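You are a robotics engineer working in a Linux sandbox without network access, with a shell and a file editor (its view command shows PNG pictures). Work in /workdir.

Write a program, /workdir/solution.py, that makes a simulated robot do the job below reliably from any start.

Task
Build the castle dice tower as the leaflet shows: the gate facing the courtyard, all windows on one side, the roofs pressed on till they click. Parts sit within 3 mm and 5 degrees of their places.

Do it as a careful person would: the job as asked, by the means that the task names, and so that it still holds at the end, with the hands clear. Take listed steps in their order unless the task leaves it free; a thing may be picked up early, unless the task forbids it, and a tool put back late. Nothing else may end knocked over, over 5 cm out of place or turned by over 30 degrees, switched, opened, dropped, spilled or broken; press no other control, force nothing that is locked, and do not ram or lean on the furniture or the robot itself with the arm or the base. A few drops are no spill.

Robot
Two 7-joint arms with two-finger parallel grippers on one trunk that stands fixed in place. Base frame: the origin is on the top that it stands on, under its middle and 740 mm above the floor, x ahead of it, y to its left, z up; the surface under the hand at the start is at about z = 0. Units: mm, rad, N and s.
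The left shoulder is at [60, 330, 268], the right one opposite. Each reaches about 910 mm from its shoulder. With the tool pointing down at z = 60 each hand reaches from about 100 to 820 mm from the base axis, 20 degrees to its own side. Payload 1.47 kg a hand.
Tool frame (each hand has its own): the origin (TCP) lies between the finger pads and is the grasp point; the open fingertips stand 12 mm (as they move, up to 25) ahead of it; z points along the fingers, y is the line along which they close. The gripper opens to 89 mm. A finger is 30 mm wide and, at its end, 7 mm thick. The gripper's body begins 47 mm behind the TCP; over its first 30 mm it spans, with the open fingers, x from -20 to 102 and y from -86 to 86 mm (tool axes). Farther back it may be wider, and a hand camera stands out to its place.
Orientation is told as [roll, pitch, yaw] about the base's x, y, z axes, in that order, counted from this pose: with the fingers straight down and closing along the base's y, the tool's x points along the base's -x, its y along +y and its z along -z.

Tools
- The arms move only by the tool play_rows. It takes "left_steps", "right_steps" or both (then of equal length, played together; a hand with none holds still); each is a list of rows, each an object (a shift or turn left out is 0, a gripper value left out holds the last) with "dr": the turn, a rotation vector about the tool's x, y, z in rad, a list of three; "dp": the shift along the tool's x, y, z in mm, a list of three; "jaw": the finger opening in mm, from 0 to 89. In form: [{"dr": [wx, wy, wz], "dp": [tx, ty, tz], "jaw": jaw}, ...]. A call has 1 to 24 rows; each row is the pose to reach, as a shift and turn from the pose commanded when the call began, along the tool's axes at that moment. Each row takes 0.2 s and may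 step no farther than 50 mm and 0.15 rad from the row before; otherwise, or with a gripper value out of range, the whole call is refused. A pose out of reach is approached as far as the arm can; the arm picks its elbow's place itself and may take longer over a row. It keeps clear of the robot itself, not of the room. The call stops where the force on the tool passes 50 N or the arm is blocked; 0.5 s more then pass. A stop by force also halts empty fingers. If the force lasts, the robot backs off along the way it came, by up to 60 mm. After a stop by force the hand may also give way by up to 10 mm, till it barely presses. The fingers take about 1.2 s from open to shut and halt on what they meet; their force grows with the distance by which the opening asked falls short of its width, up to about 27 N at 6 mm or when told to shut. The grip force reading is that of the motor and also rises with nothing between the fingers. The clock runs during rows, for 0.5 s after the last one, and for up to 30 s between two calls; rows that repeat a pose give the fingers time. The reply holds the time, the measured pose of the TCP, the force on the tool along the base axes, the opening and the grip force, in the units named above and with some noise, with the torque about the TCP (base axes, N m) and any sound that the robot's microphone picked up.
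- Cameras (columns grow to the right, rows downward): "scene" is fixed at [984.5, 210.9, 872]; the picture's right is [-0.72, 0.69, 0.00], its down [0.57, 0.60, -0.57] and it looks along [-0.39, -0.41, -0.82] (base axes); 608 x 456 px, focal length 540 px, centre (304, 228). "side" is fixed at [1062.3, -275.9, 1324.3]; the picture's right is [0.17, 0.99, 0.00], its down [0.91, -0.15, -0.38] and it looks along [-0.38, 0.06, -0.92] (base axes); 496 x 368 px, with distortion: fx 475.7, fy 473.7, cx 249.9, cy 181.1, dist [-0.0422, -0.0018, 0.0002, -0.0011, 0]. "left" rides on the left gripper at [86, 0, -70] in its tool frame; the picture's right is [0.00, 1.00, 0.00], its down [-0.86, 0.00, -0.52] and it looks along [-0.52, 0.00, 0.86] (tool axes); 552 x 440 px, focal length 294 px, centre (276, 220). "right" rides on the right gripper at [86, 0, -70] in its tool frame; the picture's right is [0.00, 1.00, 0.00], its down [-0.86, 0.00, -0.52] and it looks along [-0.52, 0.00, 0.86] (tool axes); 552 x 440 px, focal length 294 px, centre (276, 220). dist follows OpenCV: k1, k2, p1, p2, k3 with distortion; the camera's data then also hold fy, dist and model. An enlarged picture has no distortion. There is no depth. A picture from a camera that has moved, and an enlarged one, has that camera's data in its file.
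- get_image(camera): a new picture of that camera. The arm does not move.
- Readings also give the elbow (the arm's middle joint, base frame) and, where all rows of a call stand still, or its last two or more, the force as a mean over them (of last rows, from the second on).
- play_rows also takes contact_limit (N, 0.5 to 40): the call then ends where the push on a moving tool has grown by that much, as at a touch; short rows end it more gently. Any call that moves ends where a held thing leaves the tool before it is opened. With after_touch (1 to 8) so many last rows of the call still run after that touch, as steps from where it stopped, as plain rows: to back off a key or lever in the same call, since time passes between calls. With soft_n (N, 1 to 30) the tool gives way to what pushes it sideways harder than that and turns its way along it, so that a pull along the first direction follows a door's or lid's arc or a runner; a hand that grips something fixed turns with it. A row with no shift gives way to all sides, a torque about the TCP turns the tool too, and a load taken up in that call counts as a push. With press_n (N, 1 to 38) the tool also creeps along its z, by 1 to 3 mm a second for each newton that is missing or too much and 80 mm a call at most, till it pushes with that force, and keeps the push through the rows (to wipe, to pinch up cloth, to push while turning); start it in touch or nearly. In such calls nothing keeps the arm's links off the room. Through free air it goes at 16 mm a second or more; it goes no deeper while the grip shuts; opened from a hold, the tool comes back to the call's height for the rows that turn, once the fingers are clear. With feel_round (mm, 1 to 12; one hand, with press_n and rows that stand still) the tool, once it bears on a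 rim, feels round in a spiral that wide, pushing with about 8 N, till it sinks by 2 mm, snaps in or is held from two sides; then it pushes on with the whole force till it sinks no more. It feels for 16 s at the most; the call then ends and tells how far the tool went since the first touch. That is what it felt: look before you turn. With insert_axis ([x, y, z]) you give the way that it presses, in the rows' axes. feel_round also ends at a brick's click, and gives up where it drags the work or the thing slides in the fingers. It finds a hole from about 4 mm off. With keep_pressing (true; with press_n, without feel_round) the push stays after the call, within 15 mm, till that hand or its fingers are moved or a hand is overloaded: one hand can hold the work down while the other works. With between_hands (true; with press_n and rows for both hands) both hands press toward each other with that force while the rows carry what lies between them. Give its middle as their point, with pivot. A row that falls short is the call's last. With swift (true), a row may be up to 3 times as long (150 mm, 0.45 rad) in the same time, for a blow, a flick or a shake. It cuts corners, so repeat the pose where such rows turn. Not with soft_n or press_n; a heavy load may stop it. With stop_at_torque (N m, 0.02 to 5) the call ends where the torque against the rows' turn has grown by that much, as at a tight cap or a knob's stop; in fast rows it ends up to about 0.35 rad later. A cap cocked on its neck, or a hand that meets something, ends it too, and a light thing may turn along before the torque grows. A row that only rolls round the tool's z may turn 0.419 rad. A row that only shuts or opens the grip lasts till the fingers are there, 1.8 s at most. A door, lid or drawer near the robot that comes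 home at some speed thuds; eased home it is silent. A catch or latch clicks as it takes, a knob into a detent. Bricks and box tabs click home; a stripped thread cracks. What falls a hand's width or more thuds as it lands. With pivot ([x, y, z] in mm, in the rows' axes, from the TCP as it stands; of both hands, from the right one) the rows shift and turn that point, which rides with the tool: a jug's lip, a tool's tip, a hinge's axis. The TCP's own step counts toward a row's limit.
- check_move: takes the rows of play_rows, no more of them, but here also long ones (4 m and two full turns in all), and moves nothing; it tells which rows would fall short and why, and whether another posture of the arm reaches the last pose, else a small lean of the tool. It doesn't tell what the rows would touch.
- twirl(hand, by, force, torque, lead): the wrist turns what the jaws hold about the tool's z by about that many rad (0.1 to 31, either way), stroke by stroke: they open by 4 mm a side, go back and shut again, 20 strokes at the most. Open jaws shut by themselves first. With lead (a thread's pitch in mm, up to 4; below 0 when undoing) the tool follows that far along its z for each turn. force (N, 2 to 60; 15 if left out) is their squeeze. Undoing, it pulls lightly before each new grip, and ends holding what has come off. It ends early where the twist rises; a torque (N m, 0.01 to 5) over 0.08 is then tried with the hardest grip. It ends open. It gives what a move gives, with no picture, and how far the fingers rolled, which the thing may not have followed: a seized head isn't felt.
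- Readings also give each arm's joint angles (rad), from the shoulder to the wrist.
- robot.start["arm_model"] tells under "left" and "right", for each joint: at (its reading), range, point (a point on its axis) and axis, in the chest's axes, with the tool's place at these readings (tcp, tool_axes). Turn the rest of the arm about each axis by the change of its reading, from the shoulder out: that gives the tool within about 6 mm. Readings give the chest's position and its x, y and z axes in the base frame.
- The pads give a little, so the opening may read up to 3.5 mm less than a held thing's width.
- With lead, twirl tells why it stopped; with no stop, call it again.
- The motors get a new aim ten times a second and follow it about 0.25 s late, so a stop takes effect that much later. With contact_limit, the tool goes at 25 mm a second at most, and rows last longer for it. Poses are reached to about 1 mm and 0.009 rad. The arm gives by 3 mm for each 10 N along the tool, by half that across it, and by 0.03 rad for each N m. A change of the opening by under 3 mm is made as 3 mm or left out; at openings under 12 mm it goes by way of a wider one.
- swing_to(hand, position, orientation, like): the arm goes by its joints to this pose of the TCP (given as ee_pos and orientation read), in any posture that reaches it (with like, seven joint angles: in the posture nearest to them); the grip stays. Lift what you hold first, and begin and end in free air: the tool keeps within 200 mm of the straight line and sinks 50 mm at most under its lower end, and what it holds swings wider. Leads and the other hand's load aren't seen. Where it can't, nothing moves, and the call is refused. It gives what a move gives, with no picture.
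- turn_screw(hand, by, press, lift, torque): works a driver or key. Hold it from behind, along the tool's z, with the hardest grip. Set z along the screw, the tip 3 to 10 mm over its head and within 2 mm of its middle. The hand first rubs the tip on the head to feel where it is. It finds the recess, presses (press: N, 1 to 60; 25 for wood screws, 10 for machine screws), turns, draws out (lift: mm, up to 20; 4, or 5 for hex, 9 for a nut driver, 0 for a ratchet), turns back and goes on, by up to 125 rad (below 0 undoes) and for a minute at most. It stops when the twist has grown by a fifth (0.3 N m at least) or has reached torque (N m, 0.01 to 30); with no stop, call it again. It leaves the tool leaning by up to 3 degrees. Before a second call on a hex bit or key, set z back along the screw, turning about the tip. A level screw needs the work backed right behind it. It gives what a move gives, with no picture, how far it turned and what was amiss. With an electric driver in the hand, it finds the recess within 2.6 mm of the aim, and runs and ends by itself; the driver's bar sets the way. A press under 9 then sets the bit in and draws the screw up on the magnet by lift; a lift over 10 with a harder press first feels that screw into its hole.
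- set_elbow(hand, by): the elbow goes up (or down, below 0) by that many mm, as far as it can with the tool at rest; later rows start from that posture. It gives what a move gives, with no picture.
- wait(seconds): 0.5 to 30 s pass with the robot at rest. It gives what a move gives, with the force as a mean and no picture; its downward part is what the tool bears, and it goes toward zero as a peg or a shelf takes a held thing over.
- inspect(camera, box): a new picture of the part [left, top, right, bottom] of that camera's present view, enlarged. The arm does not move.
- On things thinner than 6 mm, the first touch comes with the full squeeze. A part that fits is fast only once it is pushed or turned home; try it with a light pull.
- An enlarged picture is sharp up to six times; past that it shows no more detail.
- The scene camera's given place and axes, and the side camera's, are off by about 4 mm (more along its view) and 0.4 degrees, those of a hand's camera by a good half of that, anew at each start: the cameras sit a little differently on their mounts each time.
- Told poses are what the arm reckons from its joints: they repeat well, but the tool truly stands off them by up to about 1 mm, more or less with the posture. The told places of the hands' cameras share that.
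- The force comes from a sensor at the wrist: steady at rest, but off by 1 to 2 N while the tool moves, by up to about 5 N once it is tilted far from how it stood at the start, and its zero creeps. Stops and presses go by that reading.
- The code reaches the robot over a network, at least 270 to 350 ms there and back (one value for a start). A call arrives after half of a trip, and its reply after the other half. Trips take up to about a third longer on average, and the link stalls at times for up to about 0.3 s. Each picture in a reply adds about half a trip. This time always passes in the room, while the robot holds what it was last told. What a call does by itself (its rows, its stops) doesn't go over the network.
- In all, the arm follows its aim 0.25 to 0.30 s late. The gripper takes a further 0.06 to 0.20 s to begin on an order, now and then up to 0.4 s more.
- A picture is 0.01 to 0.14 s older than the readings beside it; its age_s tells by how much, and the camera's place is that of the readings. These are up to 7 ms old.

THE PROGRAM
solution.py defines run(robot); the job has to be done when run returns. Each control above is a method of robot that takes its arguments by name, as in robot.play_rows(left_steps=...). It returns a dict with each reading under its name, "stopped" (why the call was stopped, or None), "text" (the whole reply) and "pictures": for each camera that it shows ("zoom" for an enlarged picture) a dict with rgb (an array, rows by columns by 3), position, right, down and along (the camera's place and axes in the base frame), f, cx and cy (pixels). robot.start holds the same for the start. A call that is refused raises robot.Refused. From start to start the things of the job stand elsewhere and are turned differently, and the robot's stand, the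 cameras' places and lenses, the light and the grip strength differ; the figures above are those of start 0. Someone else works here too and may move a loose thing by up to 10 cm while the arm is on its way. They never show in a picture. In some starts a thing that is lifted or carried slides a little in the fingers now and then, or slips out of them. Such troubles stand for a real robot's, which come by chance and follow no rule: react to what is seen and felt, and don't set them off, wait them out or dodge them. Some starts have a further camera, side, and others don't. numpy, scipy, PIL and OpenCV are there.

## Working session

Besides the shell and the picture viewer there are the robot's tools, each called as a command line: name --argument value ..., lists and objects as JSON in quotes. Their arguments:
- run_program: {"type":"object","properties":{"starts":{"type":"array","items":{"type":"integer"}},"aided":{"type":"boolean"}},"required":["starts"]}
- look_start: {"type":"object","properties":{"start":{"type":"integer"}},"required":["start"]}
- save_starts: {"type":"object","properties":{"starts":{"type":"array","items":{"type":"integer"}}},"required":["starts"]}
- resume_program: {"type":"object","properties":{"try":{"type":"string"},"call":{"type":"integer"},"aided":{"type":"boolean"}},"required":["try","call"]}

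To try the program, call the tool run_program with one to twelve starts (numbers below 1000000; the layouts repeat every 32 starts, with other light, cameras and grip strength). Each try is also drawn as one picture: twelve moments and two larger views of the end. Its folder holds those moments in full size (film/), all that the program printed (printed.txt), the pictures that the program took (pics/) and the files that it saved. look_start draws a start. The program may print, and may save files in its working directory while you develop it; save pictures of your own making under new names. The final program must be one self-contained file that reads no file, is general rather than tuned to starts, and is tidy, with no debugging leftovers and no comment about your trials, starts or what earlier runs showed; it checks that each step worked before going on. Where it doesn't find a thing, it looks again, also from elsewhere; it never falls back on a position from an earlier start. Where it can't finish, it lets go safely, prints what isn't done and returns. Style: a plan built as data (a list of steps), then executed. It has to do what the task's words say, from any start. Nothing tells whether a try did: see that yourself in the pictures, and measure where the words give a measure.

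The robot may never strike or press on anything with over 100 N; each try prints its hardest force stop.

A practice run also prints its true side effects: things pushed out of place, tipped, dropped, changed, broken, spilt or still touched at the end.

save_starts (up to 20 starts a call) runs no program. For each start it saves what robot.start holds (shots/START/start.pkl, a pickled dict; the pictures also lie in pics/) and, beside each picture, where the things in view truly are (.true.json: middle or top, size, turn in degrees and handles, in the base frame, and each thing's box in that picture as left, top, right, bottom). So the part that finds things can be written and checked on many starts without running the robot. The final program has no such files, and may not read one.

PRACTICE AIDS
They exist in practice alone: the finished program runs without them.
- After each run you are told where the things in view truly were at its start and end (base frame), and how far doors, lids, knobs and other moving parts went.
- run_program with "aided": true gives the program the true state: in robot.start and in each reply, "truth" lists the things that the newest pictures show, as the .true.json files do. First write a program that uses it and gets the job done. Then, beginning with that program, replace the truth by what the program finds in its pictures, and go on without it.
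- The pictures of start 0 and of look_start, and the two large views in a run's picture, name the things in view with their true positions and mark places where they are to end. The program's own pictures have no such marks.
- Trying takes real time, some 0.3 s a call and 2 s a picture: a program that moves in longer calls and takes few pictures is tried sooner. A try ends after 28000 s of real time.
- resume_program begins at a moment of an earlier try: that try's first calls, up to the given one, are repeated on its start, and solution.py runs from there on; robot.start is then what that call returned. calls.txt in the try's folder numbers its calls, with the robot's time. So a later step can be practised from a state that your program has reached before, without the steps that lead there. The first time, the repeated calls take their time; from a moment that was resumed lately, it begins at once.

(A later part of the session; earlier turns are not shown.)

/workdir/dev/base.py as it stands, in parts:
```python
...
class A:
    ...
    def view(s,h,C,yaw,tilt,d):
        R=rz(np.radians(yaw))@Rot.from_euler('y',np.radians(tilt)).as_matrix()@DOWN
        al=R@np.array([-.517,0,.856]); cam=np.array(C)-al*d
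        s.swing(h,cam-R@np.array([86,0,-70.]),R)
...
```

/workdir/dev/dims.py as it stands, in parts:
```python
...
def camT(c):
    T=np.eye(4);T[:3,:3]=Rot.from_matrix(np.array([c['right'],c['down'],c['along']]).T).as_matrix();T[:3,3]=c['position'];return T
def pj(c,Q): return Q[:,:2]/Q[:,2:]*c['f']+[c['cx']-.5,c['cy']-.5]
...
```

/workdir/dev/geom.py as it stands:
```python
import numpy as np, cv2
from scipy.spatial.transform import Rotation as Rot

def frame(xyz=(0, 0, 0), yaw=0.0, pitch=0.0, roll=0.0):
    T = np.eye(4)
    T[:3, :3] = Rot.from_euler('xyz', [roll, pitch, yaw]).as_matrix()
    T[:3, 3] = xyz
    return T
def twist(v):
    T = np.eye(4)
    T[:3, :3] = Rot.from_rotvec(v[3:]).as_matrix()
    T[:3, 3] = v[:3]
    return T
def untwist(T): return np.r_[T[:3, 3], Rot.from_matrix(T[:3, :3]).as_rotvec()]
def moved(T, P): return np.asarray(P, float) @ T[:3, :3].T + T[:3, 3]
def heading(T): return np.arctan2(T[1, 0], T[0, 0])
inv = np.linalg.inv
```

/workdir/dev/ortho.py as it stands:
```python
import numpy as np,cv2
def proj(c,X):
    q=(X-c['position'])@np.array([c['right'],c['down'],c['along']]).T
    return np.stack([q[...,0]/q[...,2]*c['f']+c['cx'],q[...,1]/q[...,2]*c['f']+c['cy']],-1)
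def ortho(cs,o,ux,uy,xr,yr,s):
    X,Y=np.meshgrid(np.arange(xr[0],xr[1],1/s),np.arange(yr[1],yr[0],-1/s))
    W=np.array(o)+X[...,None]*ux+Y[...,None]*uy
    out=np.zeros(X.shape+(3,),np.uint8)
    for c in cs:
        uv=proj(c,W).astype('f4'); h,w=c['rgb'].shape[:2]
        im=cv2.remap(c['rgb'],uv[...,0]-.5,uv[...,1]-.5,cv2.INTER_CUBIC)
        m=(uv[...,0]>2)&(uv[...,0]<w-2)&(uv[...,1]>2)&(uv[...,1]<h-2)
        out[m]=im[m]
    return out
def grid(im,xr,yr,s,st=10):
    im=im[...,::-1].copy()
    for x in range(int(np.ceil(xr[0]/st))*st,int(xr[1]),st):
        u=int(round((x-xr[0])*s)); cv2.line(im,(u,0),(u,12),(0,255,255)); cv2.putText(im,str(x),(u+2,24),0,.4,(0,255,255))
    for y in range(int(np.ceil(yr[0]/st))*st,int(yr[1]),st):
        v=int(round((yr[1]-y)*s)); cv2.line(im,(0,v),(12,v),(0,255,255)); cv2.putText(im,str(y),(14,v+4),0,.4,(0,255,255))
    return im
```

View /workdir/tmp/a.png

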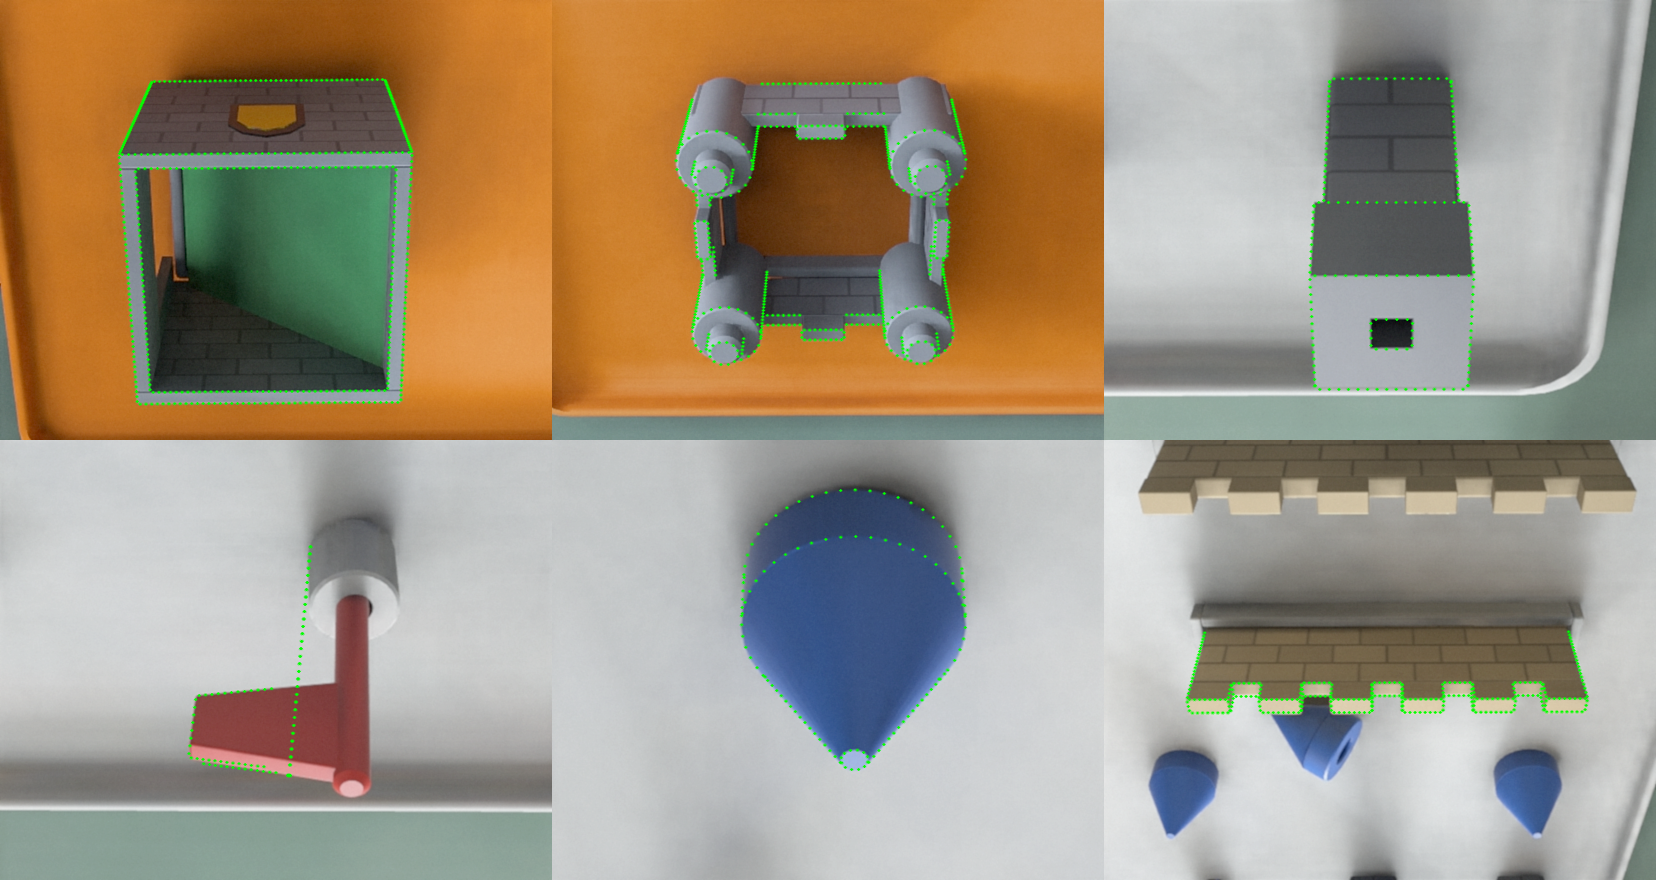

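```bash
cd /workdir; cat > tmp/col.py <<'E'
import sys;sys.path.insert(0,'dev')
from geom import *
from ortho import *
import pickle,json,glob
def truth(s):
    T=[]
    for f in glob.glob(f'shots/{s}/pics/*.true.json'):
        for t in json.load(open(f))['things']:
            if not any(u['name']==t['name'] and u['centre']==t['centre'] for u in T): T.append(t)
    return T
if __name__=='__main__':
  S={}
  for s in range(32):
    d=pickle.load(open(f'shots/{s}/start.pkl','rb'));T=truth(s)
    F=lambda n:[frame(t['centre'],np.radians(t['yaw'])) for t in T if n in t['name']][0]
    C,G,R=F('court'),F('gate'),F('short')
    for cam in('scene','left','right'):
        c=d['pictures'][cam];im=cv2.blur(c['rgb'],(3,3)).astype(float)
        def col(P):
            uv=proj(c,np.array(P)).astype(int)
            if (uv<0).any() or (uv[:,0]>=im.shape[1]).any() or (uv[:,1]>=(im.shape[0] if cam=='scene' else 270)).any(): return None
            v=np.log(np.median(im[uv[:,1],uv[:,0]],0)+4);return np.array([v[0]-v[1],v[2]-v[1],v[1]])
        mat=col(moved(C,[(0,75,-7),(0,-75,-7),(50,70,-7),(-50,-70,-7),(-50,70,-7)]))
        if mat is None: continue
        S.setdefault('mat',[]).append(mat)
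        for n,P in dict(felt=moved(C,[(20,0,7),(30,10,7),(0,-10,7)]),grey=moved(C,[(-64,38,7),(-64,-38,7),(-80,38,7)]),orange=moved(G,[(-60,-60,-30),(-60,-55,-30),(-55,-60,-30)]),white=moved(R,[(60,0,-17),(60,10,-17),(65,-10,-17)])).items():
            v=col(P)
            if v is not None: S.setdefault(n,[]).append(v-mat)
  for n,v in S.items(): print(n,len(v),'\n',np.percentile(v,[0,5,50,95,100],axis=0).round(2).T)
  c=json.load(open('runs/005_start2/pics/001_zoom.json'));c={k:np.array(v) for k,v in c.items()};c['rgb']=cv2.imread('runs/005_start2/pics/001_zoom.png')[...,::-1].copy()
  a=grid(ortho([c],[359.4,-225.6,0],np.array([-.01,1,0]),np.array([-.496,-.005,.868]),(-230,230),(-20,320),2),(-230,230),(-20,320),2,20)
  d=pickle.load(open('shots/4/start.pkl','rb'))
  b=grid(ortho([d['pictures']['scene']],[0,0,8],np.array([0,1,0]),np.array([-1,0,0]),(-680,240),(-720,-380),1),(-680,240),(-720,-380),1,40)
  cv2.imwrite('tmp/a.png',np.vstack([a,b]))
E
python3 tmp/col.py
```

```text
mat 72 
 [[-0.25 -0.23 -0.16 -0.11 -0.04]
 [-0.24 -0.2  -0.15 -0.06  0.01]
 [ 4.33  4.45  4.7   4.92  4.97]]
felt 72 
 [[-0.52 -0.46 -0.42 -0.4  -0.39]
 [-0.4  -0.33 -0.31 -0.29 -0.28]
 [ 0.01  0.05  0.12  0.2   0.38]]
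grey 70 
 [[ 0.06  0.11  0.16  0.18  0.19]
 [ 0.06  0.11  0.16  0.18  0.18]
 [-0.83 -0.06  0.1   0.21  0.35]]
orange 56 
 [[-0.49 -0.12  0.82  0.94  0.96]
 [-1.59 -1.52 -0.77  0.84  1.05]
 [-2.04 -0.85 -0.03  0.23  0.45]]
white 59 
 [[-0.12  0.1   0.18  0.2   0.21]
 [-0.    0.07  0.11  0.15  0.66]
 [-0.64  0.58  0.69  0.84  1.05]]
```

View /workdir/tmp/a.png

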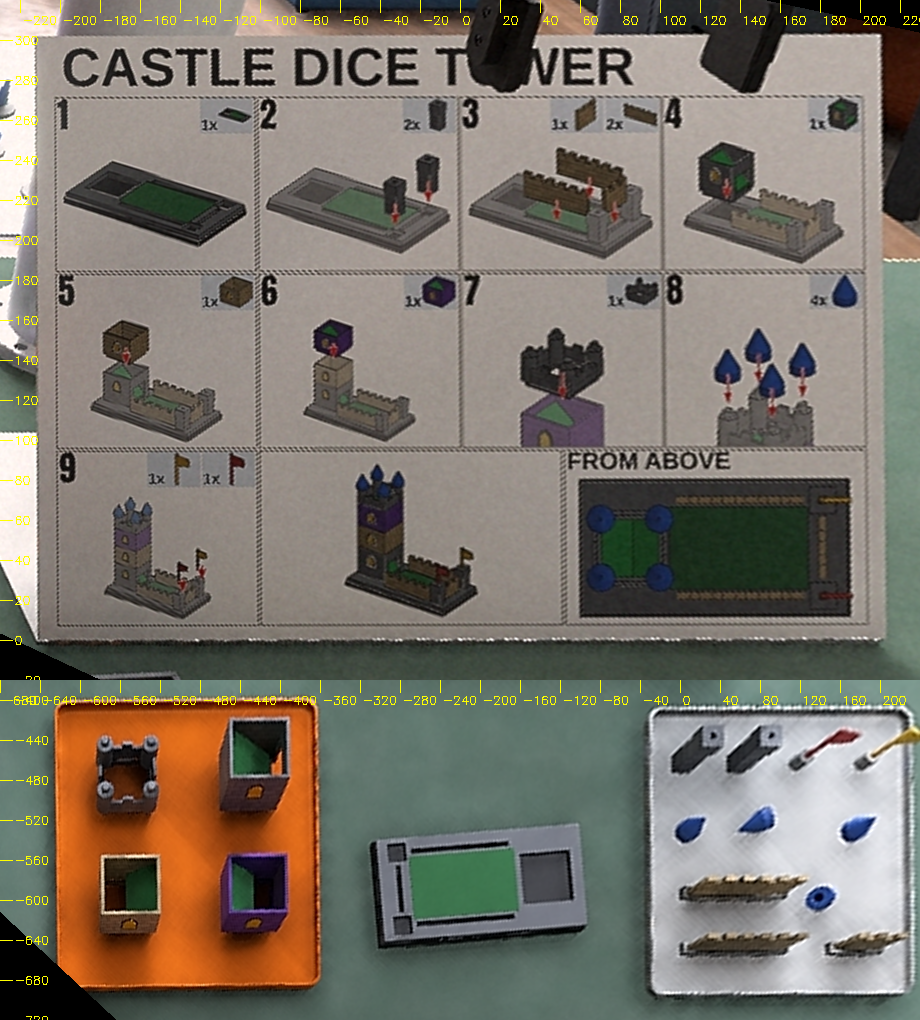

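```bash
cd /workdir; mkdir -p src; cat > src/a_head.py <<'E'
"""Builds the castle dice tower of the leaflet with two arms and their cameras.

Units are mm, rad and N. Poses are 4 x 4 matrices in the base frame. A part's own frame has
its origin under its middle and z up; x runs along a rampart, toward the gate, along a flag,
and on the courtyard from the tower to the pillars. Windows lie on the -y side.
"""
from dataclasses import dataclass
from functools import cached_property, lru_cache
from itertools import product

import cv2
import numpy as np
from numpy.linalg import inv, norm
from scipy.spatial import ConvexHull
from scipy.spatial.transform import Rotation

DEG = np.pi / 180
UP = np.array([0.0, 0.0, 1.0])


class Trouble(Exception):
    """A step did not work out."""


# ------------------------------------------------------------------ poses

def frame(xyz=(0, 0, 0), yaw=0.0, pitch=0.0, roll=0.0):
    pose = np.eye(4)
    pose[:3, :3] = Rotation.from_euler("xyz", [roll, pitch, yaw]).as_matrix()
    pose[:3, 3] = xyz
    return pose


def from_vector(v):
    """The pose of a shift v[:3] and a rotation vector v[3:]."""
    pose = np.eye(4)
    pose[:3, :3] = Rotation.from_rotvec(v[3:]).as_matrix()
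    pose[:3, 3] = v[:3]
    return pose


def to_vector(pose):
    return np.r_[pose[:3, 3], Rotation.from_matrix(pose[:3, :3]).as_rotvec()]


def apply(pose, points):
    return np.asarray(points, float) @ pose[:3, :3].T + pose[:3, 3]


def shifted(pose, by):
    """The pose moved along the base axes."""
    pose = pose.copy()
    pose[:3, 3] += by
    return pose


def heading(pose):
    return np.arctan2(pose[1, 0], pose[0, 0])


def lean(pose):
    """The angle between the pose's z and the vertical."""
    return np.arccos(np.clip(pose[2, 2], -1, 1))


def apart(a, b):
    """The level distance between two poses."""
    return norm(a[:2, 3] - b[:2, 3])


DOWN = np.diag([-1.0, 1.0, -1.0, 1.0])  # the tool at orientation [0, 0, 0]

E
cat > src/b_shapes.py <<'E'

# ------------------------------------------------------------------ models of the things

class Shape:
    """Convex solids, with the edges that a camera can see on them."""

    def __init__(self, colour=None, turns=1):
        self.colour = colour
        self.turns = turns  # how often it looks the same in a full turn; 0 for a round thing
        self.solids, self.edges, self.flanks = [], [], []

    def outline(self, points, closed=True):
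        points = [np.array(p, float) for p in points]
        self.edges += zip(points, points[1:] + points[:1] if closed else points[1:])

    def rectangle(self, x0, x1, y0, y1, z):
        self.outline([(x0, y0, z), (x1, y0, z), (x1, y1, z), (x0, y1, z)])

    def uprights(self, x0, x1, y0, y1, z0, z1):
        for x, y in product((x0, x1), (y0, y1)):
            self.outline([(x, y, z0), (x, y, z1)], closed=False)

    def block(self, x0, x1, y0, y1, z0, z1):
        self.solids.append(np.array(list(product((x0, x1), (y0, y1), (z0, z1))), float))

    def box(self, x0, x1, y0, y1, z0, z1, rims=None):
        self.block(x0, x1, y0, y1, z0, z1)
        self.uprights(x0, x1, y0, y1, z0, z1)
        for z in (z0, z1) if rims is None else rims:
            self.rectangle(x0, x1, y0, y1, z)

    @staticmethod
    def circle(x, y, z, radius, count=20):
        angles = np.arange(count) * 2 * np.pi / count
        return np.c_[x + radius * np.cos(angles), y + radius * np.sin(angles), np.full(count, z)]

    def ring(self, x, y, z, radius):
        count = int(np.clip(4 * radius, 10, 32))
        self.outline(self.circle(x, y, z, radius / np.cos(np.pi / count), count))

    def cone(self, x, y, z0, r0, z1, r1):
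        self.solids.append(np.r_[self.circle(x, y, z0, r0), self.circle(x, y, z1, r1)])
        self.flanks.append((x, y, z0, r0, z1, r1))

    @cached_property
    def corners(self):
        return np.concatenate(self.solids)

    @cached_property
    def middle(self):
        return (self.corners.min(0) + self.corners.max(0)) / 2

    @cached_property
    def radius(self):
        return norm(self.corners - self.middle, axis=1).max()

    @cached_property
    def planes(self):
        """For each solid, its faces as rows [normal, offset]; inside is below zero."""
        return [np.unique(ConvexHull(s).equations.round(4), axis=0) for s in self.solids]

    def hides(self, points, eye):
        hidden = np.zeros(len(points), bool)
        for planes in self.planes:
            depth = -(points @ planes[:, :3].T + planes[:, 3]) - 0.06
            rate = (eye - points) @ planes[:, :3].T + 1e-9
            enter = np.where(rate < 0, depth / rate, 0).max(1)
            leave = np.where(rate > 0, depth / rate, 1).min(1)
            hidden |= np.maximum(enter, 0) < np.minimum(leave, 1)
        return hidden

    def distance(self, points):
        """A lower bound on the distance of the points from the thing."""
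        return np.min([(points @ p[:, :3].T + p[:, 3]).max(-1) for p in self.planes], axis=0)

    def samples(self, eye, spacing):
        """Points on the edges and outlines that show from the eye, and their directions."""
        lines = list(self.edges)
        for x, y, z0, r0, z1, r1 in self.flanks:
            dx, dy, dz = eye - (x, y, z0)
            cosine = (r0 - dz * (r0 - r1) / (z1 - z0)) / max(np.hypot(dx, dy), 1e-6)
            if abs(cosine) < 1:
                for a in np.arctan2(dy, dx) + np.array([1, -1]) * np.arccos(cosine):
                    lines.append([(x + r * np.cos(a), y + r * np.sin(a), z) for r, z in ((r0, z0), (r1, z1))])
        lines = np.array(lines, float)
        spans = lines[:, 1] - lines[:, 0]
        lengths = norm(spans, axis=1)
        counts = np.maximum(1, np.round(lengths / spacing)).astype(int)
        which = np.repeat(np.arange(len(lines)), counts)
        along = np.concatenate([(np.arange(n) + 0.5) / n for n in counts])
        points = lines[which, 0] + spans[which] * along[:, None]
        seen = ~self.hides(points, eye)
        return points[seen], (spans / lengths[:, None])[which][seen]


SOCKET_DEPTH = 6.0  # how far a part goes into the courtyard or the storey under it
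COURT_TOP = 14.0
TRAY_FLOOR = 4.0
TOWER_X, PILLAR_X, RAMPART_X, SIDE_Y = -64.0, 81.0, 19.0, 36.0
PEG_XY, TURRET_TOP = 22.0, 33.4


def courtyard_shape():
    shape = Shape("felt")
    shape.block(-100, 100, -50, 50, 0, COURT_TOP)
    shape.rectangle(-100, 100, -50, 50, COURT_TOP)
    shape.rectangle(-34, 70, -31, 31, COURT_TOP + 0.2)
    holes = [(TOWER_X, 0, 24.85, 24.85), (PILLAR_X, 0, 2.58, 23.2)]
    for y in (-SIDE_Y, SIDE_Y):
        holes += [(RAMPART_X, y, 48.25, 2.58), (PILLAR_X, y, 9.18, 9.18)]
    for x, y, a, b in holes:
        shape.rectangle(x - a, x + a, y - b, y + b, COURT_TOP)
    shape.painted = [np.array(list(product((-34, 70), (-31, 31), (COURT_TOP,))), float)]
    return shape


def storey_shape(colour, height):
    shape = Shape(colour, turns=4)
    for a, b in ((-28, -25.1), (25.1, 28)):
        shape.block(a, b, -28, 28, SOCKET_DEPTH, height)
        shape.block(-28, 28, a, b, SOCKET_DEPTH, height)
    shape.block(-27.9, 27.9, -27.9, 27.9, SOCKET_DEPTH, height - 0.3)
    shape.painted = shape.solids[:4]
    shape.block(-24.5, 24.5, -24.5, 24.5, 0, SOCKET_DEPTH)
    shape.uprights(-28, 28, -28, 28, SOCKET_DEPTH, height)
    for half, z in ((28, SOCKET_DEPTH), (28, height), (25.1, height)):
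        shape.rectangle(-half, half, -half, half, z)
    return shape


def crown_shape():
    shape = Shape("stone", turns=4)
    wall = Shape()
    wall.block(-27.9, 27.9, 25.05, 28, SOCKET_DEPTH, 21.7)
    wall.box(-5, 5, 25.05, 28, 21.7, 27.6, rims=[27.6])
    wall.outline([(-16, 28, SOCKET_DEPTH), (16, 28, SOCKET_DEPTH)], closed=False)
    for y, side in product((25.05, 28), (-1, 1)):
        wall.outline([(5 * side, y, 21.7), (15 * side, y, 21.7)], closed=False)
    for k in range(4):
        turn = frame(yaw=k * np.pi / 2)
        shape.solids += [apply(turn, s) for s in wall.solids]
        shape.edges += [apply(turn, e) for e in wall.edges]
        x, y, _ = apply(turn, (PEG_XY, PEG_XY, 0))
        shape.cone(x, y, SOCKET_DEPTH, 7.9, TURRET_TOP, 7.9)
        shape.cone(x, y, TURRET_TOP, 4, 39.3, 4)
        shape.ring(x, y, TURRET_TOP, 7.9)
        shape.ring(x, y, 40, 3.3)
    shape.painted = list(shape.solids)
    shape.block(-24.5, 24.5, -24.5, 24.5, 0, SOCKET_DEPTH)
    return shape


def pillar_shape():
    shape = Shape("stone", turns=4)
    shape.box(-8.85, 8.85, -8.85, 8.85, 0, 30, rims=[0])
    shape.box(-10, 10, -10, 10, 30, 44)
    shape.rectangle(-2.62, 2.62, -2.62, 2.62, 44)
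    return shape


def rampart_shape(half, merlons):
    shape = Shape("tan", turns=2)
    shape.box(-half, half, -2.23, 2.23, 0, 28, rims=[0])
    pitch = (2 * half - 10) / (merlons - 1)
    for k in range(merlons):
        x = k * pitch - half
        shape.box(x, x + 10, -2.23, 2.23, 28, 34, rims=[34])
        if k:
            shape.rectangle(x - pitch + 10, x, -2.23, 2.23, 28)
    return shape


def roof_shape():
    shape = Shape("blue", turns=0)
    shape.cone(0, 0, 0, 10.5, 7.6, 10.5)
    shape.cone(0, 0, 7.6, 10.5, 26, 1.2)
    for z, radius in ((0.4, 10.5), (7.6, 10.5), (26, 1.2), (0, 4.3)):
        shape.ring(0, 0, z, radius)
    return shape


def pennant_shape(colour):
    shape = Shape(colour)
    shape.cone(0, 0, 1, 2.25, 51, 2.25)
    shape.ring(0, 0, 52, 1.4)
    flag = [(2.2, 36), (22, 39), (22, 48), (2.2, 51)]
    sides = [[(x, y, z) for x, z in flag] for y in (-1.3, 1.3)]
    shape.solids.append(np.concatenate(sides))
    for side in sides:
        shape.outline(side, closed=False)
    for k in (1, 2):
        shape.outline([side[k] for side in sides], closed=False)
    return shape


def tray_shape(colour):
    shape = Shape(colour, turns=2)
    for a, b in ((-132, -128), (128, 132)):
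        shape.block(-145, 145, a, b, 0, 10)
        shape.block(a + np.sign(a) * 13, b + np.sign(a) * 13, -132, 132, 0, 10)
    shape.block(-145, 145, -132, 132, 0, TRAY_FLOOR - 0.5)
    for side in (-1, 1):
        shape.outline([(-130, 132 * side, 9), (130, 132 * side, 9)], closed=False)
        shape.outline([(145 * side, -117, 9), (145 * side, 117, 9)], closed=False)
    return shape


def leaflet_shape():
    """The board leans back from its foot, which runs along y; it faces +x."""
    def on_board(u0, u1, v0, v1):
        return [(-0.5 * v, u, 0.866 * v) for u, v in ((u0, v0), (u1, v0), (u1, v1), (u0, v1))]
    shape = Shape("paper")
    board = on_board(-211, 211, 0, 302)
    shape.outline(board)
    shape.outline(on_board(60, 195, 12, 81))
    shape.painted = [np.array(on_board(-211, 211, 84, 302)), np.array(on_board(-211, 57, 0, 84))]
    back = [(-190, u, 0) for u in (-211, 211)] + [(-160, u, 261.5) for u in (-211, 211)]
    shape.solids.append(np.array(board + back, float))
    return shape


SHAPES = {
    "courtyard": courtyard_shape(),
    "pillar": pillar_shape(),
    "long rampart": rampart_shape(47.9, 6),
    "short rampart": rampart_shape(22.9, 3),
    "gatehouse": storey_shape("stone", 60),
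    "beige storey": storey_shape("tan", 48),
    "purple storey": storey_shape("purple", 48),
    "crown": crown_shape(),
    "roof": roof_shape(),
    "red pennant": pennant_shape("red"),
    "yellow pennant": pennant_shape("yellow"),
    "orange tray": tray_shape("orange"),
    "white tray": tray_shape("white"),
    "leaflet": leaflet_shape(),
}
E
cat > src/c_vision.py <<'E'

# ------------------------------------------------------------------ pictures

def ramp(value, zero, one):
    return np.clip((value - zero) / (one - zero), 0, 1)


def tints(rgb):
    """Warmth, greenness and brightness of each pixel, on a log scale."""
    r, g, b = np.log(cv2.GaussianBlur(rgb.astype(np.float32), (0, 0), 0.7) + 6).transpose(2, 0, 1)
    return np.dstack([(r - b) / 2, g - (r + b) / 2, g])


def mat_tint(rgb):
    """The tint of the green table mat, which serves as the white balance."""
    pixels = tints(rgb)[::3, ::3].reshape(-1, 3)
    tint = np.array([0.0, 0.15, 4.7])
    for width in (0.09, 0.06, 0.05, 0.05):
        near = (np.abs(pixels - tint) < (3 * width, width, 0.8)).all(1)
        if near.sum() > 200:
            tint = np.median(pixels[near], axis=0)
    return tint


class View:
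    """A picture with its camera."""

    def __init__(self, picture, correction=np.eye(4), mat=None):
        axes = np.array([picture[k] for k in ("right", "down", "along")]).T
        self.told = np.eye(4)
        self.told[:3, :3] = Rotation.from_matrix(axes).as_matrix()
        self.told[:3, 3] = picture["position"]
        self.pose = self.told @ correction
        self.f = picture["f"]
        self.centre = np.array([picture["cx"], picture["cy"]]) - 0.5
        self.rgb = np.ascontiguousarray(picture["rgb"])
        self.size = np.array(self.rgb.shape[1::-1])
        self.mat = mat_tint(self.rgb) if mat is None else mat
        self.colour = lru_cache(None)(self._colour)

    @property
    def eye(self):
        return self.pose[:3, 3]

    def depth(self, points):
        return (np.asarray(points) - self.eye) @ self.pose[:3, 2]

    def project(self, points):
        local = (np.asarray(points) - self.eye) @ self.pose[:3, :3]
        return local[..., :2] / np.maximum(local[..., 2:], 1) * self.f + self.centre

    def on_level(self, pixels, z):
        """Where the pixels' rays meet the level z."""
        flat = (np.asarray(pixels, float) - self.centre) / self.f
        rays = np.concatenate([flat, np.ones(flat.shape[:-1] + (1,))], -1) @ self.pose[:3, :3].T
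        return self.eye + rays * ((z - self.eye[2]) / np.minimum(rays[..., 2], -1e-3))[..., None]

    def scale(self, point):
        """Pixels per mm at the point."""
        return self.f / max(self.depth(point), 20.0)

    def inside(self, pixels, border=0):
        return ((pixels >= border) & (pixels < self.size - 1 - border)).all(-1)

    @cached_property
    def tone(self):
        return cv2.GaussianBlur(np.sqrt(self.rgb.astype(np.float32) + 8), (0, 0), 0.8)

    @cached_property
    def tint(self):
        return tints(self.rgb) - (self.mat - (0, 0.15, 0)).astype(np.float32)

    def _colour(self, name):
        """How well each pixel goes with the named colour, from 0 to 1."""
        warm, green, bright = self.tint.transpose(2, 0, 1)
        strength, hue = np.hypot(warm, green), np.arctan2(green, warm) / DEG

        def hued(middle, half, least):
            off = np.abs((hue - middle + 180) % 360 - 180)
            return ramp(off, half + 6, half - 6) * ramp(strength, 0.75 * least, 1.25 * least)

        neutral = ramp(np.abs(green), 0.11, 0.06) * ramp(np.abs(warm), 0.24, 0.16)
        return {
            "blue": lambda: hued(178, 28, 0.33),
            "purple": lambda: hued(-106, 32, 0.3),
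            "red": lambda: hued(-42, 24, 0.35),
            "yellow": lambda: hued(44, 16, 0.55),
            "orange": lambda: hued(14, 24, 0.65),
            "tan": lambda: hued(22, 26, 0.19) * ramp(strength, 0.8, 0.62),
            "felt": lambda: hued(97, 26, 0.33),
            "mat": lambda: ramp(np.abs(green - 0.16), 0.1, 0.06) * ramp(np.abs(warm), 0.24, 0.16),
            "white": lambda: neutral * ramp(bright, 0.05, 0.35),
            "paper": lambda: neutral * ramp(bright, -0.35, -0.05),
            "stone": lambda: ramp(np.abs(green), 0.14, 0.09) * ramp(np.abs(warm), 0.36, 0.24) * ramp(bright, 0.5, 0.15),
        }[name]().astype(np.float32)

    def share(self, name, points):
        """The share of the points that have the named colour."""
        pixels = self.project(points)
        pixels = np.round(pixels[self.inside(pixels)]).astype(int)
        return float(self.colour(name)[pixels[:, 1], pixels[:, 0]].mean()) if len(pixels) else 0.0

    def edge_points(self, shape, pose, others=(), spacing=5.0):
        """The thing's edge points that show here, with their pixels and normals in the picture."""
        spacing /= self.scale(apply(pose, shape.middle))
        points, directions = shape.samples(apply(inv(pose), self.eye), spacing)
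        points, directions = apply(pose, points), directions @ pose[:3, :3].T
        pixels = self.project(points)
        keep = self.inside(pixels, 4)
        for other, where in others:
            back = inv(where)
            keep[keep] = ~other.hides(apply(back, points[keep]), apply(back, self.eye))
        along = self.project(points + 0.1 * directions) - pixels
        keep &= norm(along, axis=1) > 0.02 * self.scale(apply(pose, shape.middle))
        normals = along[keep, ::-1] * (1, -1) / norm(along[keep], axis=1, keepdims=True)
        return points[keep], pixels[keep], normals

    def steepness(self, pixels, normals, reach):
        """Offsets along the normals, half a pixel apart, and the picture's slope at each."""
        offsets = np.arange(-reach - 1, reach + 1.1, 0.5)
        tones = 0
        for aside in (-2.0, 0.0, 2.0):
            spots = (pixels + aside * normals[:, ::-1] * (1, -1))[:, None] + offsets[:, None] * normals[:, None]
            tones = tones + cv2.remap(self.tone, spots.astype(np.float32), None, cv2.INTER_CUBIC,
                                      borderMode=cv2.BORDER_REPLICATE) / 3
        return offsets[1:-1], norm(tones[:, 2:] - tones[:, :-2], axis=2)

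    def nearest_edges(self, pixels, normals, reach):
        """How far along each normal an edge lies, and how clear it is."""
        offsets, slope = self.steepness(pixels, normals, reach)
        peaks = (slope[:, 1:-1] >= slope[:, 2:]) & (slope[:, 1:-1] > slope[:, :-2])
        appeal = peaks * np.sqrt(slope[:, 1:-1]) * np.exp(-0.5 * (offsets[1:-1] / (0.6 * reach)) ** 2)
        best, rows = appeal.argmax(1) + 1, np.arange(len(pixels))
        a, b, c = (slope[rows, best + k] for k in (-1, 0, 1))
        fine = np.clip(0.25 * (a - c) / np.minimum(a - 2 * b + c, -1e-6), -0.5, 0.5)
        return offsets[best] + fine, ramp(b, 0.1, 0.45) * peaks.any(1)

    def sensitivity(self, points, normals, about):
        """Pixels along the normals for each mm and rad of a motion in the frame `about`."""
        local = (points - self.eye) @ self.pose[:3, :3]
        pull = np.c_[normals, -(normals * local[:, :2]).sum(1) / local[:, 2]] * self.f / local[:, 2:]
        pull = pull @ self.pose[:3, :3].T @ about[:3, :3]
        return np.c_[pull, np.cross(apply(inv(about), points), pull)]


@dataclass
class Fit:
    pose: np.ndarray
    quality: float  # the share of the model's edges that the picture bears out


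def level_frame(shape, pose):
    """A frame with z up at the thing's middle."""
    return frame(apply(pose, shape.middle), heading(pose))


def best_start(view, shape, pose, ranges, others=(), about=None):
    """Tries a grid of motions (half ranges for the six axes) and gives the pose that best meets edges."""
    about = level_frame(shape, pose) if about is None else about
    points, pixels, normals = view.edge_points(shape, pose, others, spacing=8.0)
    if len(points) < 8:
        return pose
    gain = view.sensitivity(points, normals, about)
    ranges = np.array(ranges, float)
    travel = ranges * np.sqrt((gain ** 2).mean(0))
    step = max(1.5, (np.prod(2 * travel[ranges > 0] + 1) / 9000) ** (1 / np.count_nonzero(ranges)))
    grid = np.array(list(product(*[np.linspace(-r, r, 2 * int(np.ceil(t / step)) + 1)
                                   for r, t in zip(ranges, travel)])))
    moves = grid @ gain.T
    reach = int(np.abs(moves).max()) + 2
    offsets, slope = view.steepness(pixels, normals, reach)
    slope = cv2.dilate(slope / (slope + 0.4), np.ones((1, 2 * int(step) - 1)))
    columns = np.round((moves - offsets[0]) * 2).astype(int)
    scores = slope[np.arange(len(points)), columns].mean(1)
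    scores -= 0.02 * norm(grid / np.maximum(ranges, 1e-9), axis=1)
    return about @ from_vector(grid[scores.argmax()]) @ inv(about) @ pose


def fit(view, shape, pose, freedom, others=(), about=None, start=None, reaches=(5, 3, 2, 2)):
    """Moves the model onto the picture's edges; `freedom` is how far it may stray on each of six axes."""
    about = level_frame(shape, pose) if about is None else about
    stiffness = np.diag(1 / np.square(freedom))
    motion = np.zeros(6) if start is None else to_vector(inv(about) @ start @ inv(pose) @ about)
    quality = 0.0
    for reach in reaches:
        now = about @ from_vector(motion)
        points, pixels, normals = view.edge_points(shape, now @ inv(about) @ pose, others)
        if len(points) < 10:
            return Fit(pose, 0.0)
        offsets, clear = view.nearest_edges(pixels, normals, reach)
        gain, step = view.sensitivity(points, normals, now), np.zeros(6)
        for width in np.geomspace(reach, 0.25 * reach, 5):
            weights = clear / (1 + ((offsets - gain @ step) / width) ** 2)
            step = np.linalg.solve((gain.T * weights) @ gain + stiffness,
                                   gain.T @ (weights * offsets) - stiffness @ motion)
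        motion = to_vector(from_vector(motion) @ from_vector(step))
        quality = float(np.mean(clear * ramp(np.abs(offsets - gain @ step), 1.3, 0.6)))
    return Fit(about @ from_vector(motion) @ inv(about) @ pose, quality)


def silhouette(view, shape, pose, origin, size):
    mask = np.zeros(size[::-1], np.uint8)
    for solid in getattr(shape, "painted", shape.solids):
        corners = np.round((view.project(apply(pose, solid)) - origin) * 8).astype(np.int32)
        cv2.fillConvexPoly(mask, cv2.convexHull(corners), 1, shift=3)
    return mask


def colour_match(view, shape, pose, reach):
    """Slides the thing over its level by up to `reach`, to where its colour fills it and ends at its outline."""
    middle = apply(pose, shape.middle)
    scale = view.scale(middle)
    pixels = view.project(apply(pose, shape.corners))
    band, slack = int(np.clip(0.15 * shape.radius, 3, 14) * scale) + 1, int(reach * scale)
    origin = np.floor(pixels.min(0)).astype(int) - band
    size = np.ceil(pixels.max(0)).astype(int) + band - origin
    if size.max() > 1.5 * view.size.max():
        return 0.0, pose
    body = silhouette(view, shape, pose, origin, size)
    border = cv2.dilate(body, np.ones((2 * band + 1,) * 2, np.uint8)) - body
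    pattern = (body / max(body.sum(), 1) - border / max(border.sum(), 1)).astype(np.float32)
    move = np.array([[1, 0, slack - origin[0]], [0, 1, slack - origin[1]]], float)
    window = cv2.warpAffine(view.colour(shape.colour), move, tuple(map(int, size + 2 * slack)), flags=cv2.INTER_NEAREST)
    _, score, _, best = cv2.minMaxLoc(cv2.matchTemplate(window, pattern, cv2.TM_CCORR))
    there = view.on_level(view.project(middle) + np.array(best) - slack, middle[2])
    return score, shifted(pose, there - middle)


def colour_spots(view, shape, level, count, within):
    """The middles of the densest patches of the thing's colour, as points on the level."""
    scale = view.scale(view.on_level(view.size / 2, level))
    blur = max(1.0, 0.3 * shape.radius * scale)
    shrink = min(1.0, 4 / blur)
    density = cv2.resize(view.colour(shape.colour), None, fx=shrink, fy=shrink, interpolation=cv2.INTER_AREA)
    density = cv2.GaussianBlur(density, (0, 0), blur * shrink)
    rows, columns = np.nonzero((density >= cv2.dilate(density, np.ones((9, 9)))) & (density > 0.07))
    order = np.argsort(-density[rows, columns])
    spots = []
    for spot in view.on_level((np.c_[columns, rows][order] + 0.5) / shrink - 0.5, level):
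        if len(spots) < count and within(spot) and all(norm(spot - s) > 0.5 * shape.radius for s in spots):
            spots.append(spot)
    return spots


def search(view, shape, rest, within, count=8, others=()):
    """Finds things of this shape that lie as `rest` does, at any place and heading; best first."""
    level = apply(rest, shape.middle)[2]
    turns = shape.turns if lean(rest) < 0.1 else 1
    yaws = np.arange(0, 2 * np.pi / turns - 1e-6, 7.5 * DEG) if turns else [0.0]
    found = []
    for spot in colour_spots(view, shape, level, count, within):
        tries = []
        for yaw in yaws:
            pose = frame(yaw=yaw) @ rest
            pose = shifted(pose, spot - apply(pose, shape.middle))
            tries.append(colour_match(view, shape, pose, 0.6 * shape.radius + 4))
        scores = np.array([t[0] for t in tries])
        peaks = (scores >= np.roll(scores, 1)) & (scores >= np.roll(scores, -1)) & (scores > max(0.15, 0.7 * scores.max()))
        for k in sorted(np.flatnonzero(peaks), key=lambda k: -scores[k])[:3]:
            pose = colour_match(view, shape, tries[k][1], 0.2 * shape.radius + 2)[1]
            play = 2 + 0.06 * shape.radius
            for part in (1.0, 0.4):
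                pose = best_start(view, shape, pose, np.array([play, play, 0, 0, 0, 0.14 * bool(turns)]) * part, others)
            result = fit(view, shape, pose, (5, 5, 1, 0.004, 0.004, 0.1), others, reaches=(3, 2, 2))
            result.quality = np.sqrt(result.quality * max(colour_match(view, shape, result.pose, 0)[0], 0))
            found.append(result)
    return sorted(found, key=lambda f: -f.quality)
E
cat > dev/load.py <<'E'
import glob,pickle,json,sys,time
G={}
def load(parts=None):
    src=''.join(open(f).read() for f in sorted(glob.glob('/workdir/src/*.py')) if parts is None or f.split('/')[-1][0] in parts)
    open('/workdir/tmp/_all.py','w').write(src)
    sys.path.insert(0,'/workdir/tmp')
    import importlib; return importlib.import_module('_all')
def truth(s):
    T=[]
    for f in glob.glob(f'/workdir/shots/{s%32}/pics/*.true.json'):
        for t in json.load(open(f))['things']:
            if not any(u['name']==t['name'] and u['centre']==t['centre'] for u in T): T.append(t)
    return T
def start(s): return pickle.load(open(f'/workdir/shots/{s}/start.pkl','rb'))
def draw(view,items,im=None,gamma=.8):
    import cv2,numpy as np
    if im is None: im=(255*(view.rgb[...,::-1]/255.)**gamma).astype('u1').copy()
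    for it in items:
        shape,pose=it[:2]; others=it[2] if len(it)>2 else ()
        _,px,_=view.edge_points(shape,pose,others)
        for u in px: cv2.circle(im,tuple(np.round(u*16).astype(int)),13,(0,255,0) if len(it)<4 else it[3],-1,cv2.LINE_AA,4)
    return im
def sheet(ims,n,out,size=None):
    import cv2,numpy as np
    size=size or ims[0].shape[1::-1]
    ims=[cv2.resize(i,size,interpolation=cv2.INTER_AREA) for i in ims]
    while len(ims)%n: ims.append(ims[0]*0)
    cv2.imwrite(out,np.vstack([np.hstack(ims[i:i+n]) for i in range(0,len(ims),n)]))
E
cat > tmp/t1.py <<'E'
import sys;sys.path.insert(0,'dev')
from load import *
M=load('abc');globals().update(vars(M))
ims=[];out={}
for s in range(32):
    v=View(start(s)['pictures']['scene']);t0=time.time();items=[];txt=f'{s:2d} {np.round(v.mat,2)}'
    c=[t for t in truth(s) if 'court' in t['name']][0]
    for n in('courtyard','orange tray','white tray','leaflet'):
        F=search(v,SHAPES[n],np.eye(4),lambda p:0<p[0]<850 and abs(p[1])<800,count=4)
        if not F: txt+=f' {n} NONE';continue
        f=F[0];items.append((SHAPES[n],f.pose));out[s,n]=f.pose
        alt=[g.quality for g in F if apart(g.pose,f.pose)>20 or abs(np.sin((heading(g.pose)-heading(f.pose))*max(1,SHAPES[n].turns)/2))>.1]
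        txt+=f' |{n[:3]} {f.quality:.2f}/{max(alt+[0]):.2f} '
        txt+=str(np.round(f.pose[:2,3]-c['centre'][:2]).astype(int))+f'{(heading(f.pose)/DEG-c["yaw"]+180)%360-180:.0f}' if n=='courtyard' else str(np.round(f.pose[:2,3]).astype(int))+f'{heading(f.pose)/DEG:.0f}'
    print(txt,f'{time.time()-t0:.1f}s');ims.append(draw(v,items))
sheet(ims,6,'tmp/a.png',(304,228));pickle.dump(out,open('tmp/fixed.pkl','wb'))
E
python3 tmp/t1.py
```

```text
 0 [0.04 0.18 4.91] |cou 0.89/0.72 [10  2]-0 |ora 0.76/0.68 [ 558 -483]2 |whi 0.84/0.77 [560  91]0 |lea 0.28/0.28 [713 175]17 1.1s
 1 [-0.01  0.15  4.79] |cou 0.90/0.71 [ 2 -4]-0 |ora 0.84/0.70 [ 674 -252]41 |whi 0.89/0.71 [249 175]40 |lea 0.72/0.39 [ 320 -194]37 1.5s
 2 [-0.01  0.14  4.71] |cou 0.92/0.78 [0 5]0 |ora 0.78/0.70 [ 550 -494]4 |whi 0.76/0.71 [551 106]0 |lea 0.45/0.42 [-646  -79]114 1.0s
 3 [-0.06  0.17  4.81] |cou 0.87/0.70 [ 0 -5]-0 |ora 0.70/0.66 [ 541 -485]178 |whi 0.74/0.71 [546  88]-2 |lea 0.52/0.43 [ 372 -230]-8 1.3s
 4 [-0.06  0.13  4.83] |cou 0.91/0.72 [-2  1]1 |ora 0.84/0.70 [ 541 -492]1 |whi 0.81/0.73 [549 101]0 leaflet NONE 0.8s
 5 [-0.01  0.17  4.91] |cou 0.88/0.71 [ 4 -4]1 |ora 0.68/0.67 [ 557 -506]3 |whi 0.82/0.73 [554  88]0 |lea 0.42/0.41 [ 264 -603]125 1.7s
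 6 [0.02 0.17 4.8 ] |cou 0.89/0.73 [-3 -1]-1 |ora 0.74/0.58 [ 543 -505]177 |whi 0.84/0.74 [554 109]2 |lea 0.35/0.30 [706 214]-3 1.0s
 7 [-0.05  0.15  4.84] |cou 0.86/0.70 [ 1 15]-0 |ora 0.71/0.65 [ 548 -461]179 |whi 0.77/0.73 [552 104]-0 |lea 0.65/0.44 [ 359 -224]-9 1.5s
 8 [-0.05  0.14  4.72] |cou 0.90/0.71 [2 8]-0 |ora 0.71/0.57 [ 553 -480]3 |whi 0.78/0.72 [554 110]-0 |lea 0.40/0.30 [ 339 -121]5 0.9s
 9 [0.01 0.17 4.84] |cou 0.90/0.76 [ 5 -1]0 |ora 0.77/0.52 [ 556 -506]-176 |whi 0.78/0.72 [552 108]3 |lea 0.39/0.32 [  72 -305]29 1.0s
10 [-0.01  0.15  4.85] |cou 0.89/0.74 [-18   4]1 |ora 0.83/0.68 [ 542 -512]7 |whi 0.76/0.71 [539 118]-2 |lea 0.35/0.30 [434 311]-91 1.1s
11 [-0.02  0.15  4.91] |cou 0.89/0.75 [  5 -10]-0 |ora 0.78/0.66 [ 560 -495]4 |whi 0.72/0.69 [558  87]-0 leaflet NONE 0.8s
12 [0.04 0.15 4.83] |cou 0.94/0.77 [ 0 -4]-0 |ora 0.69/0.65 [ 550 -490]-180 |whi 0.84/0.79 [558  95]-1 |lea 0.51/0.45 [-286 -799]-127 1.5s
13 [-0.04  0.16  4.97] |cou 0.92/0.76 [ 1 -7]-0 |ora 0.74/0.51 [ 566 -504]5 |whi 0.81/0.65 [566  95]-4 |lea 0.33/0.29 [422  91]176 1.0s
14 [-0.06  0.16  4.79] |cou 0.90/0.74 [-5  4]-1 |ora 0.81/0.66 [ 640 -221]45 |whi 0.80/0.65 [245 183]45 |lea 0.37/0.31 [-291 -363]-91 0.9s
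15 [0.   0.15 4.87] |cou 0.90/0.73 [-5  1]0 |ora 0.81/0.71 [ 549 -521]7 |whi 0.82/0.75 [545 100]0 leaflet NONE 0.9s
16 [0.01 0.15 4.99] |cou 0.90/0.75 [ 5 -2]1 |ora 0.71/0.64 [ 560 -500]8 |whi 0.72/0.68 [553  90]-180 |lea 0.40/0.34 [573  20]-89 1.3s
17 [0.02 0.14 4.86] |cou 0.89/0.78 [-8 13]-0 |ora 0.74/0.63 [ 540 -491]175 |whi 0.80/0.72 [545 103]-0 |lea 0.68/0.37 [ 351 -144]2 1.1s
18 [-0.07  0.15  4.82] |cou 0.89/0.67 [-9  2]0 |ora 0.78/0.54 [ 548 -465]172 |whi 0.85/0.74 [544 100]3 |lea 0.66/0.49 [ 340 -221]5 1.8s
19 [-0.03  0.13  4.78] |cou 0.91/0.77 [12 -7]0 |ora 0.69/0.65 [ 645 -230]46 |whi 0.83/0.77 [263 165]45 |lea 0.41/0.35 [851 352]37 1.9s
20 [-0.01  0.13  4.95] |cou 0.89/0.72 [6 7]-0 |ora 0.74/0.65 [ 551 -495]177 |whi 0.84/0.81 [556  96]-0 |lea 0.65/0.50 [ 359 -226]0 1.4s
21 [-0.    0.15  4.63] |cou 0.91/0.76 [-9  0]-0 |ora 0.70/0.65 [ 529 -469]180 |whi 0.76/0.74 [553  99]-3 |lea 0.62/0.46 [ 345 -237]-5 1.3s
22 [-0.01  0.14  4.81] |cou 0.90/0.72 [ 4 -1]0 |ora 0.77/0.58 [ 555 -498]175 |whi 0.87/0.75 [557  94]-3 |lea 0.43/0.43 [548 226]87 1.2s
23 [-0.01  0.15  4.88] |cou 0.91/0.73 [8 1]-0 |ora 0.72/0.64 [ 560 -492]7 |whi 0.84/0.79 [550  96]-0 |lea 0.69/0.38 [ 356 -187]-5 1.4s
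24 [-0.03  0.15  4.79] |cou 0.90/0.73 [-4 -1]-0 |ora 0.72/0.56 [ 556 -449]173 |whi 0.78/0.72 [552 106]-6 |lea 0.19/0.18 [716  33]-34 1.4s
25 [-0.06  0.14  4.75] |cou 0.87/0.74 [5 4]0 |ora 0.78/0.66 [ 668 -237]44 |whi 0.71/0.66 [256 187]43 |lea 0.39/0.35 [841  92]-83 1.5s
26 [0.01 0.15 4.83] |cou 0.90/0.74 [-11   0]-0 |ora 0.81/0.68 [ 538 -469]4 |whi 0.81/0.73 [534 111]1 leaflet NONE 0.6s
27 [0.03 0.16 4.71] |cou 0.88/0.73 [10 -5]0 |ora 0.79/0.69 [ 553 -469]3 |whi 0.77/0.73 [568 103]172 leaflet NONE 0.8s
28 [-0.09  0.15  4.99] |cou 0.90/0.73 [-10   3]-0 |ora 0.82/0.69 [ 629 -222]46 |whi 0.78/0.67 [238 185]45 |lea 0.40/0.38 [ 200 -637]-57 1.5s
29 [-0.05  0.15  4.76] |cou 0.88/0.75 [ -9 -11]-1 |ora 0.71/0.64 [ 544 -521]178 |whi 0.80/0.75 [539  94]176 |lea 0.65/0.39 [ 340 -188]5 1.3s
30 [-0.02  0.17  4.87] |cou 0.92/0.78 [ 1 -2]0 |ora 0.81/0.62 [ 556 -495]7 |whi 0.77/0.73 [553  97]0 |lea 0.67/0.28 [ 344 -172]-9 0.9s
31 [0.   0.14 5.09] |cou 0.89/0.76 [-21 -15]-0 |ora 0.62/0.58 [ 525 -527]174 |whi 0.81/0.75 [540  94]3 |lea 0.62/0.41 [ 311 -184]-9 1.8s
```

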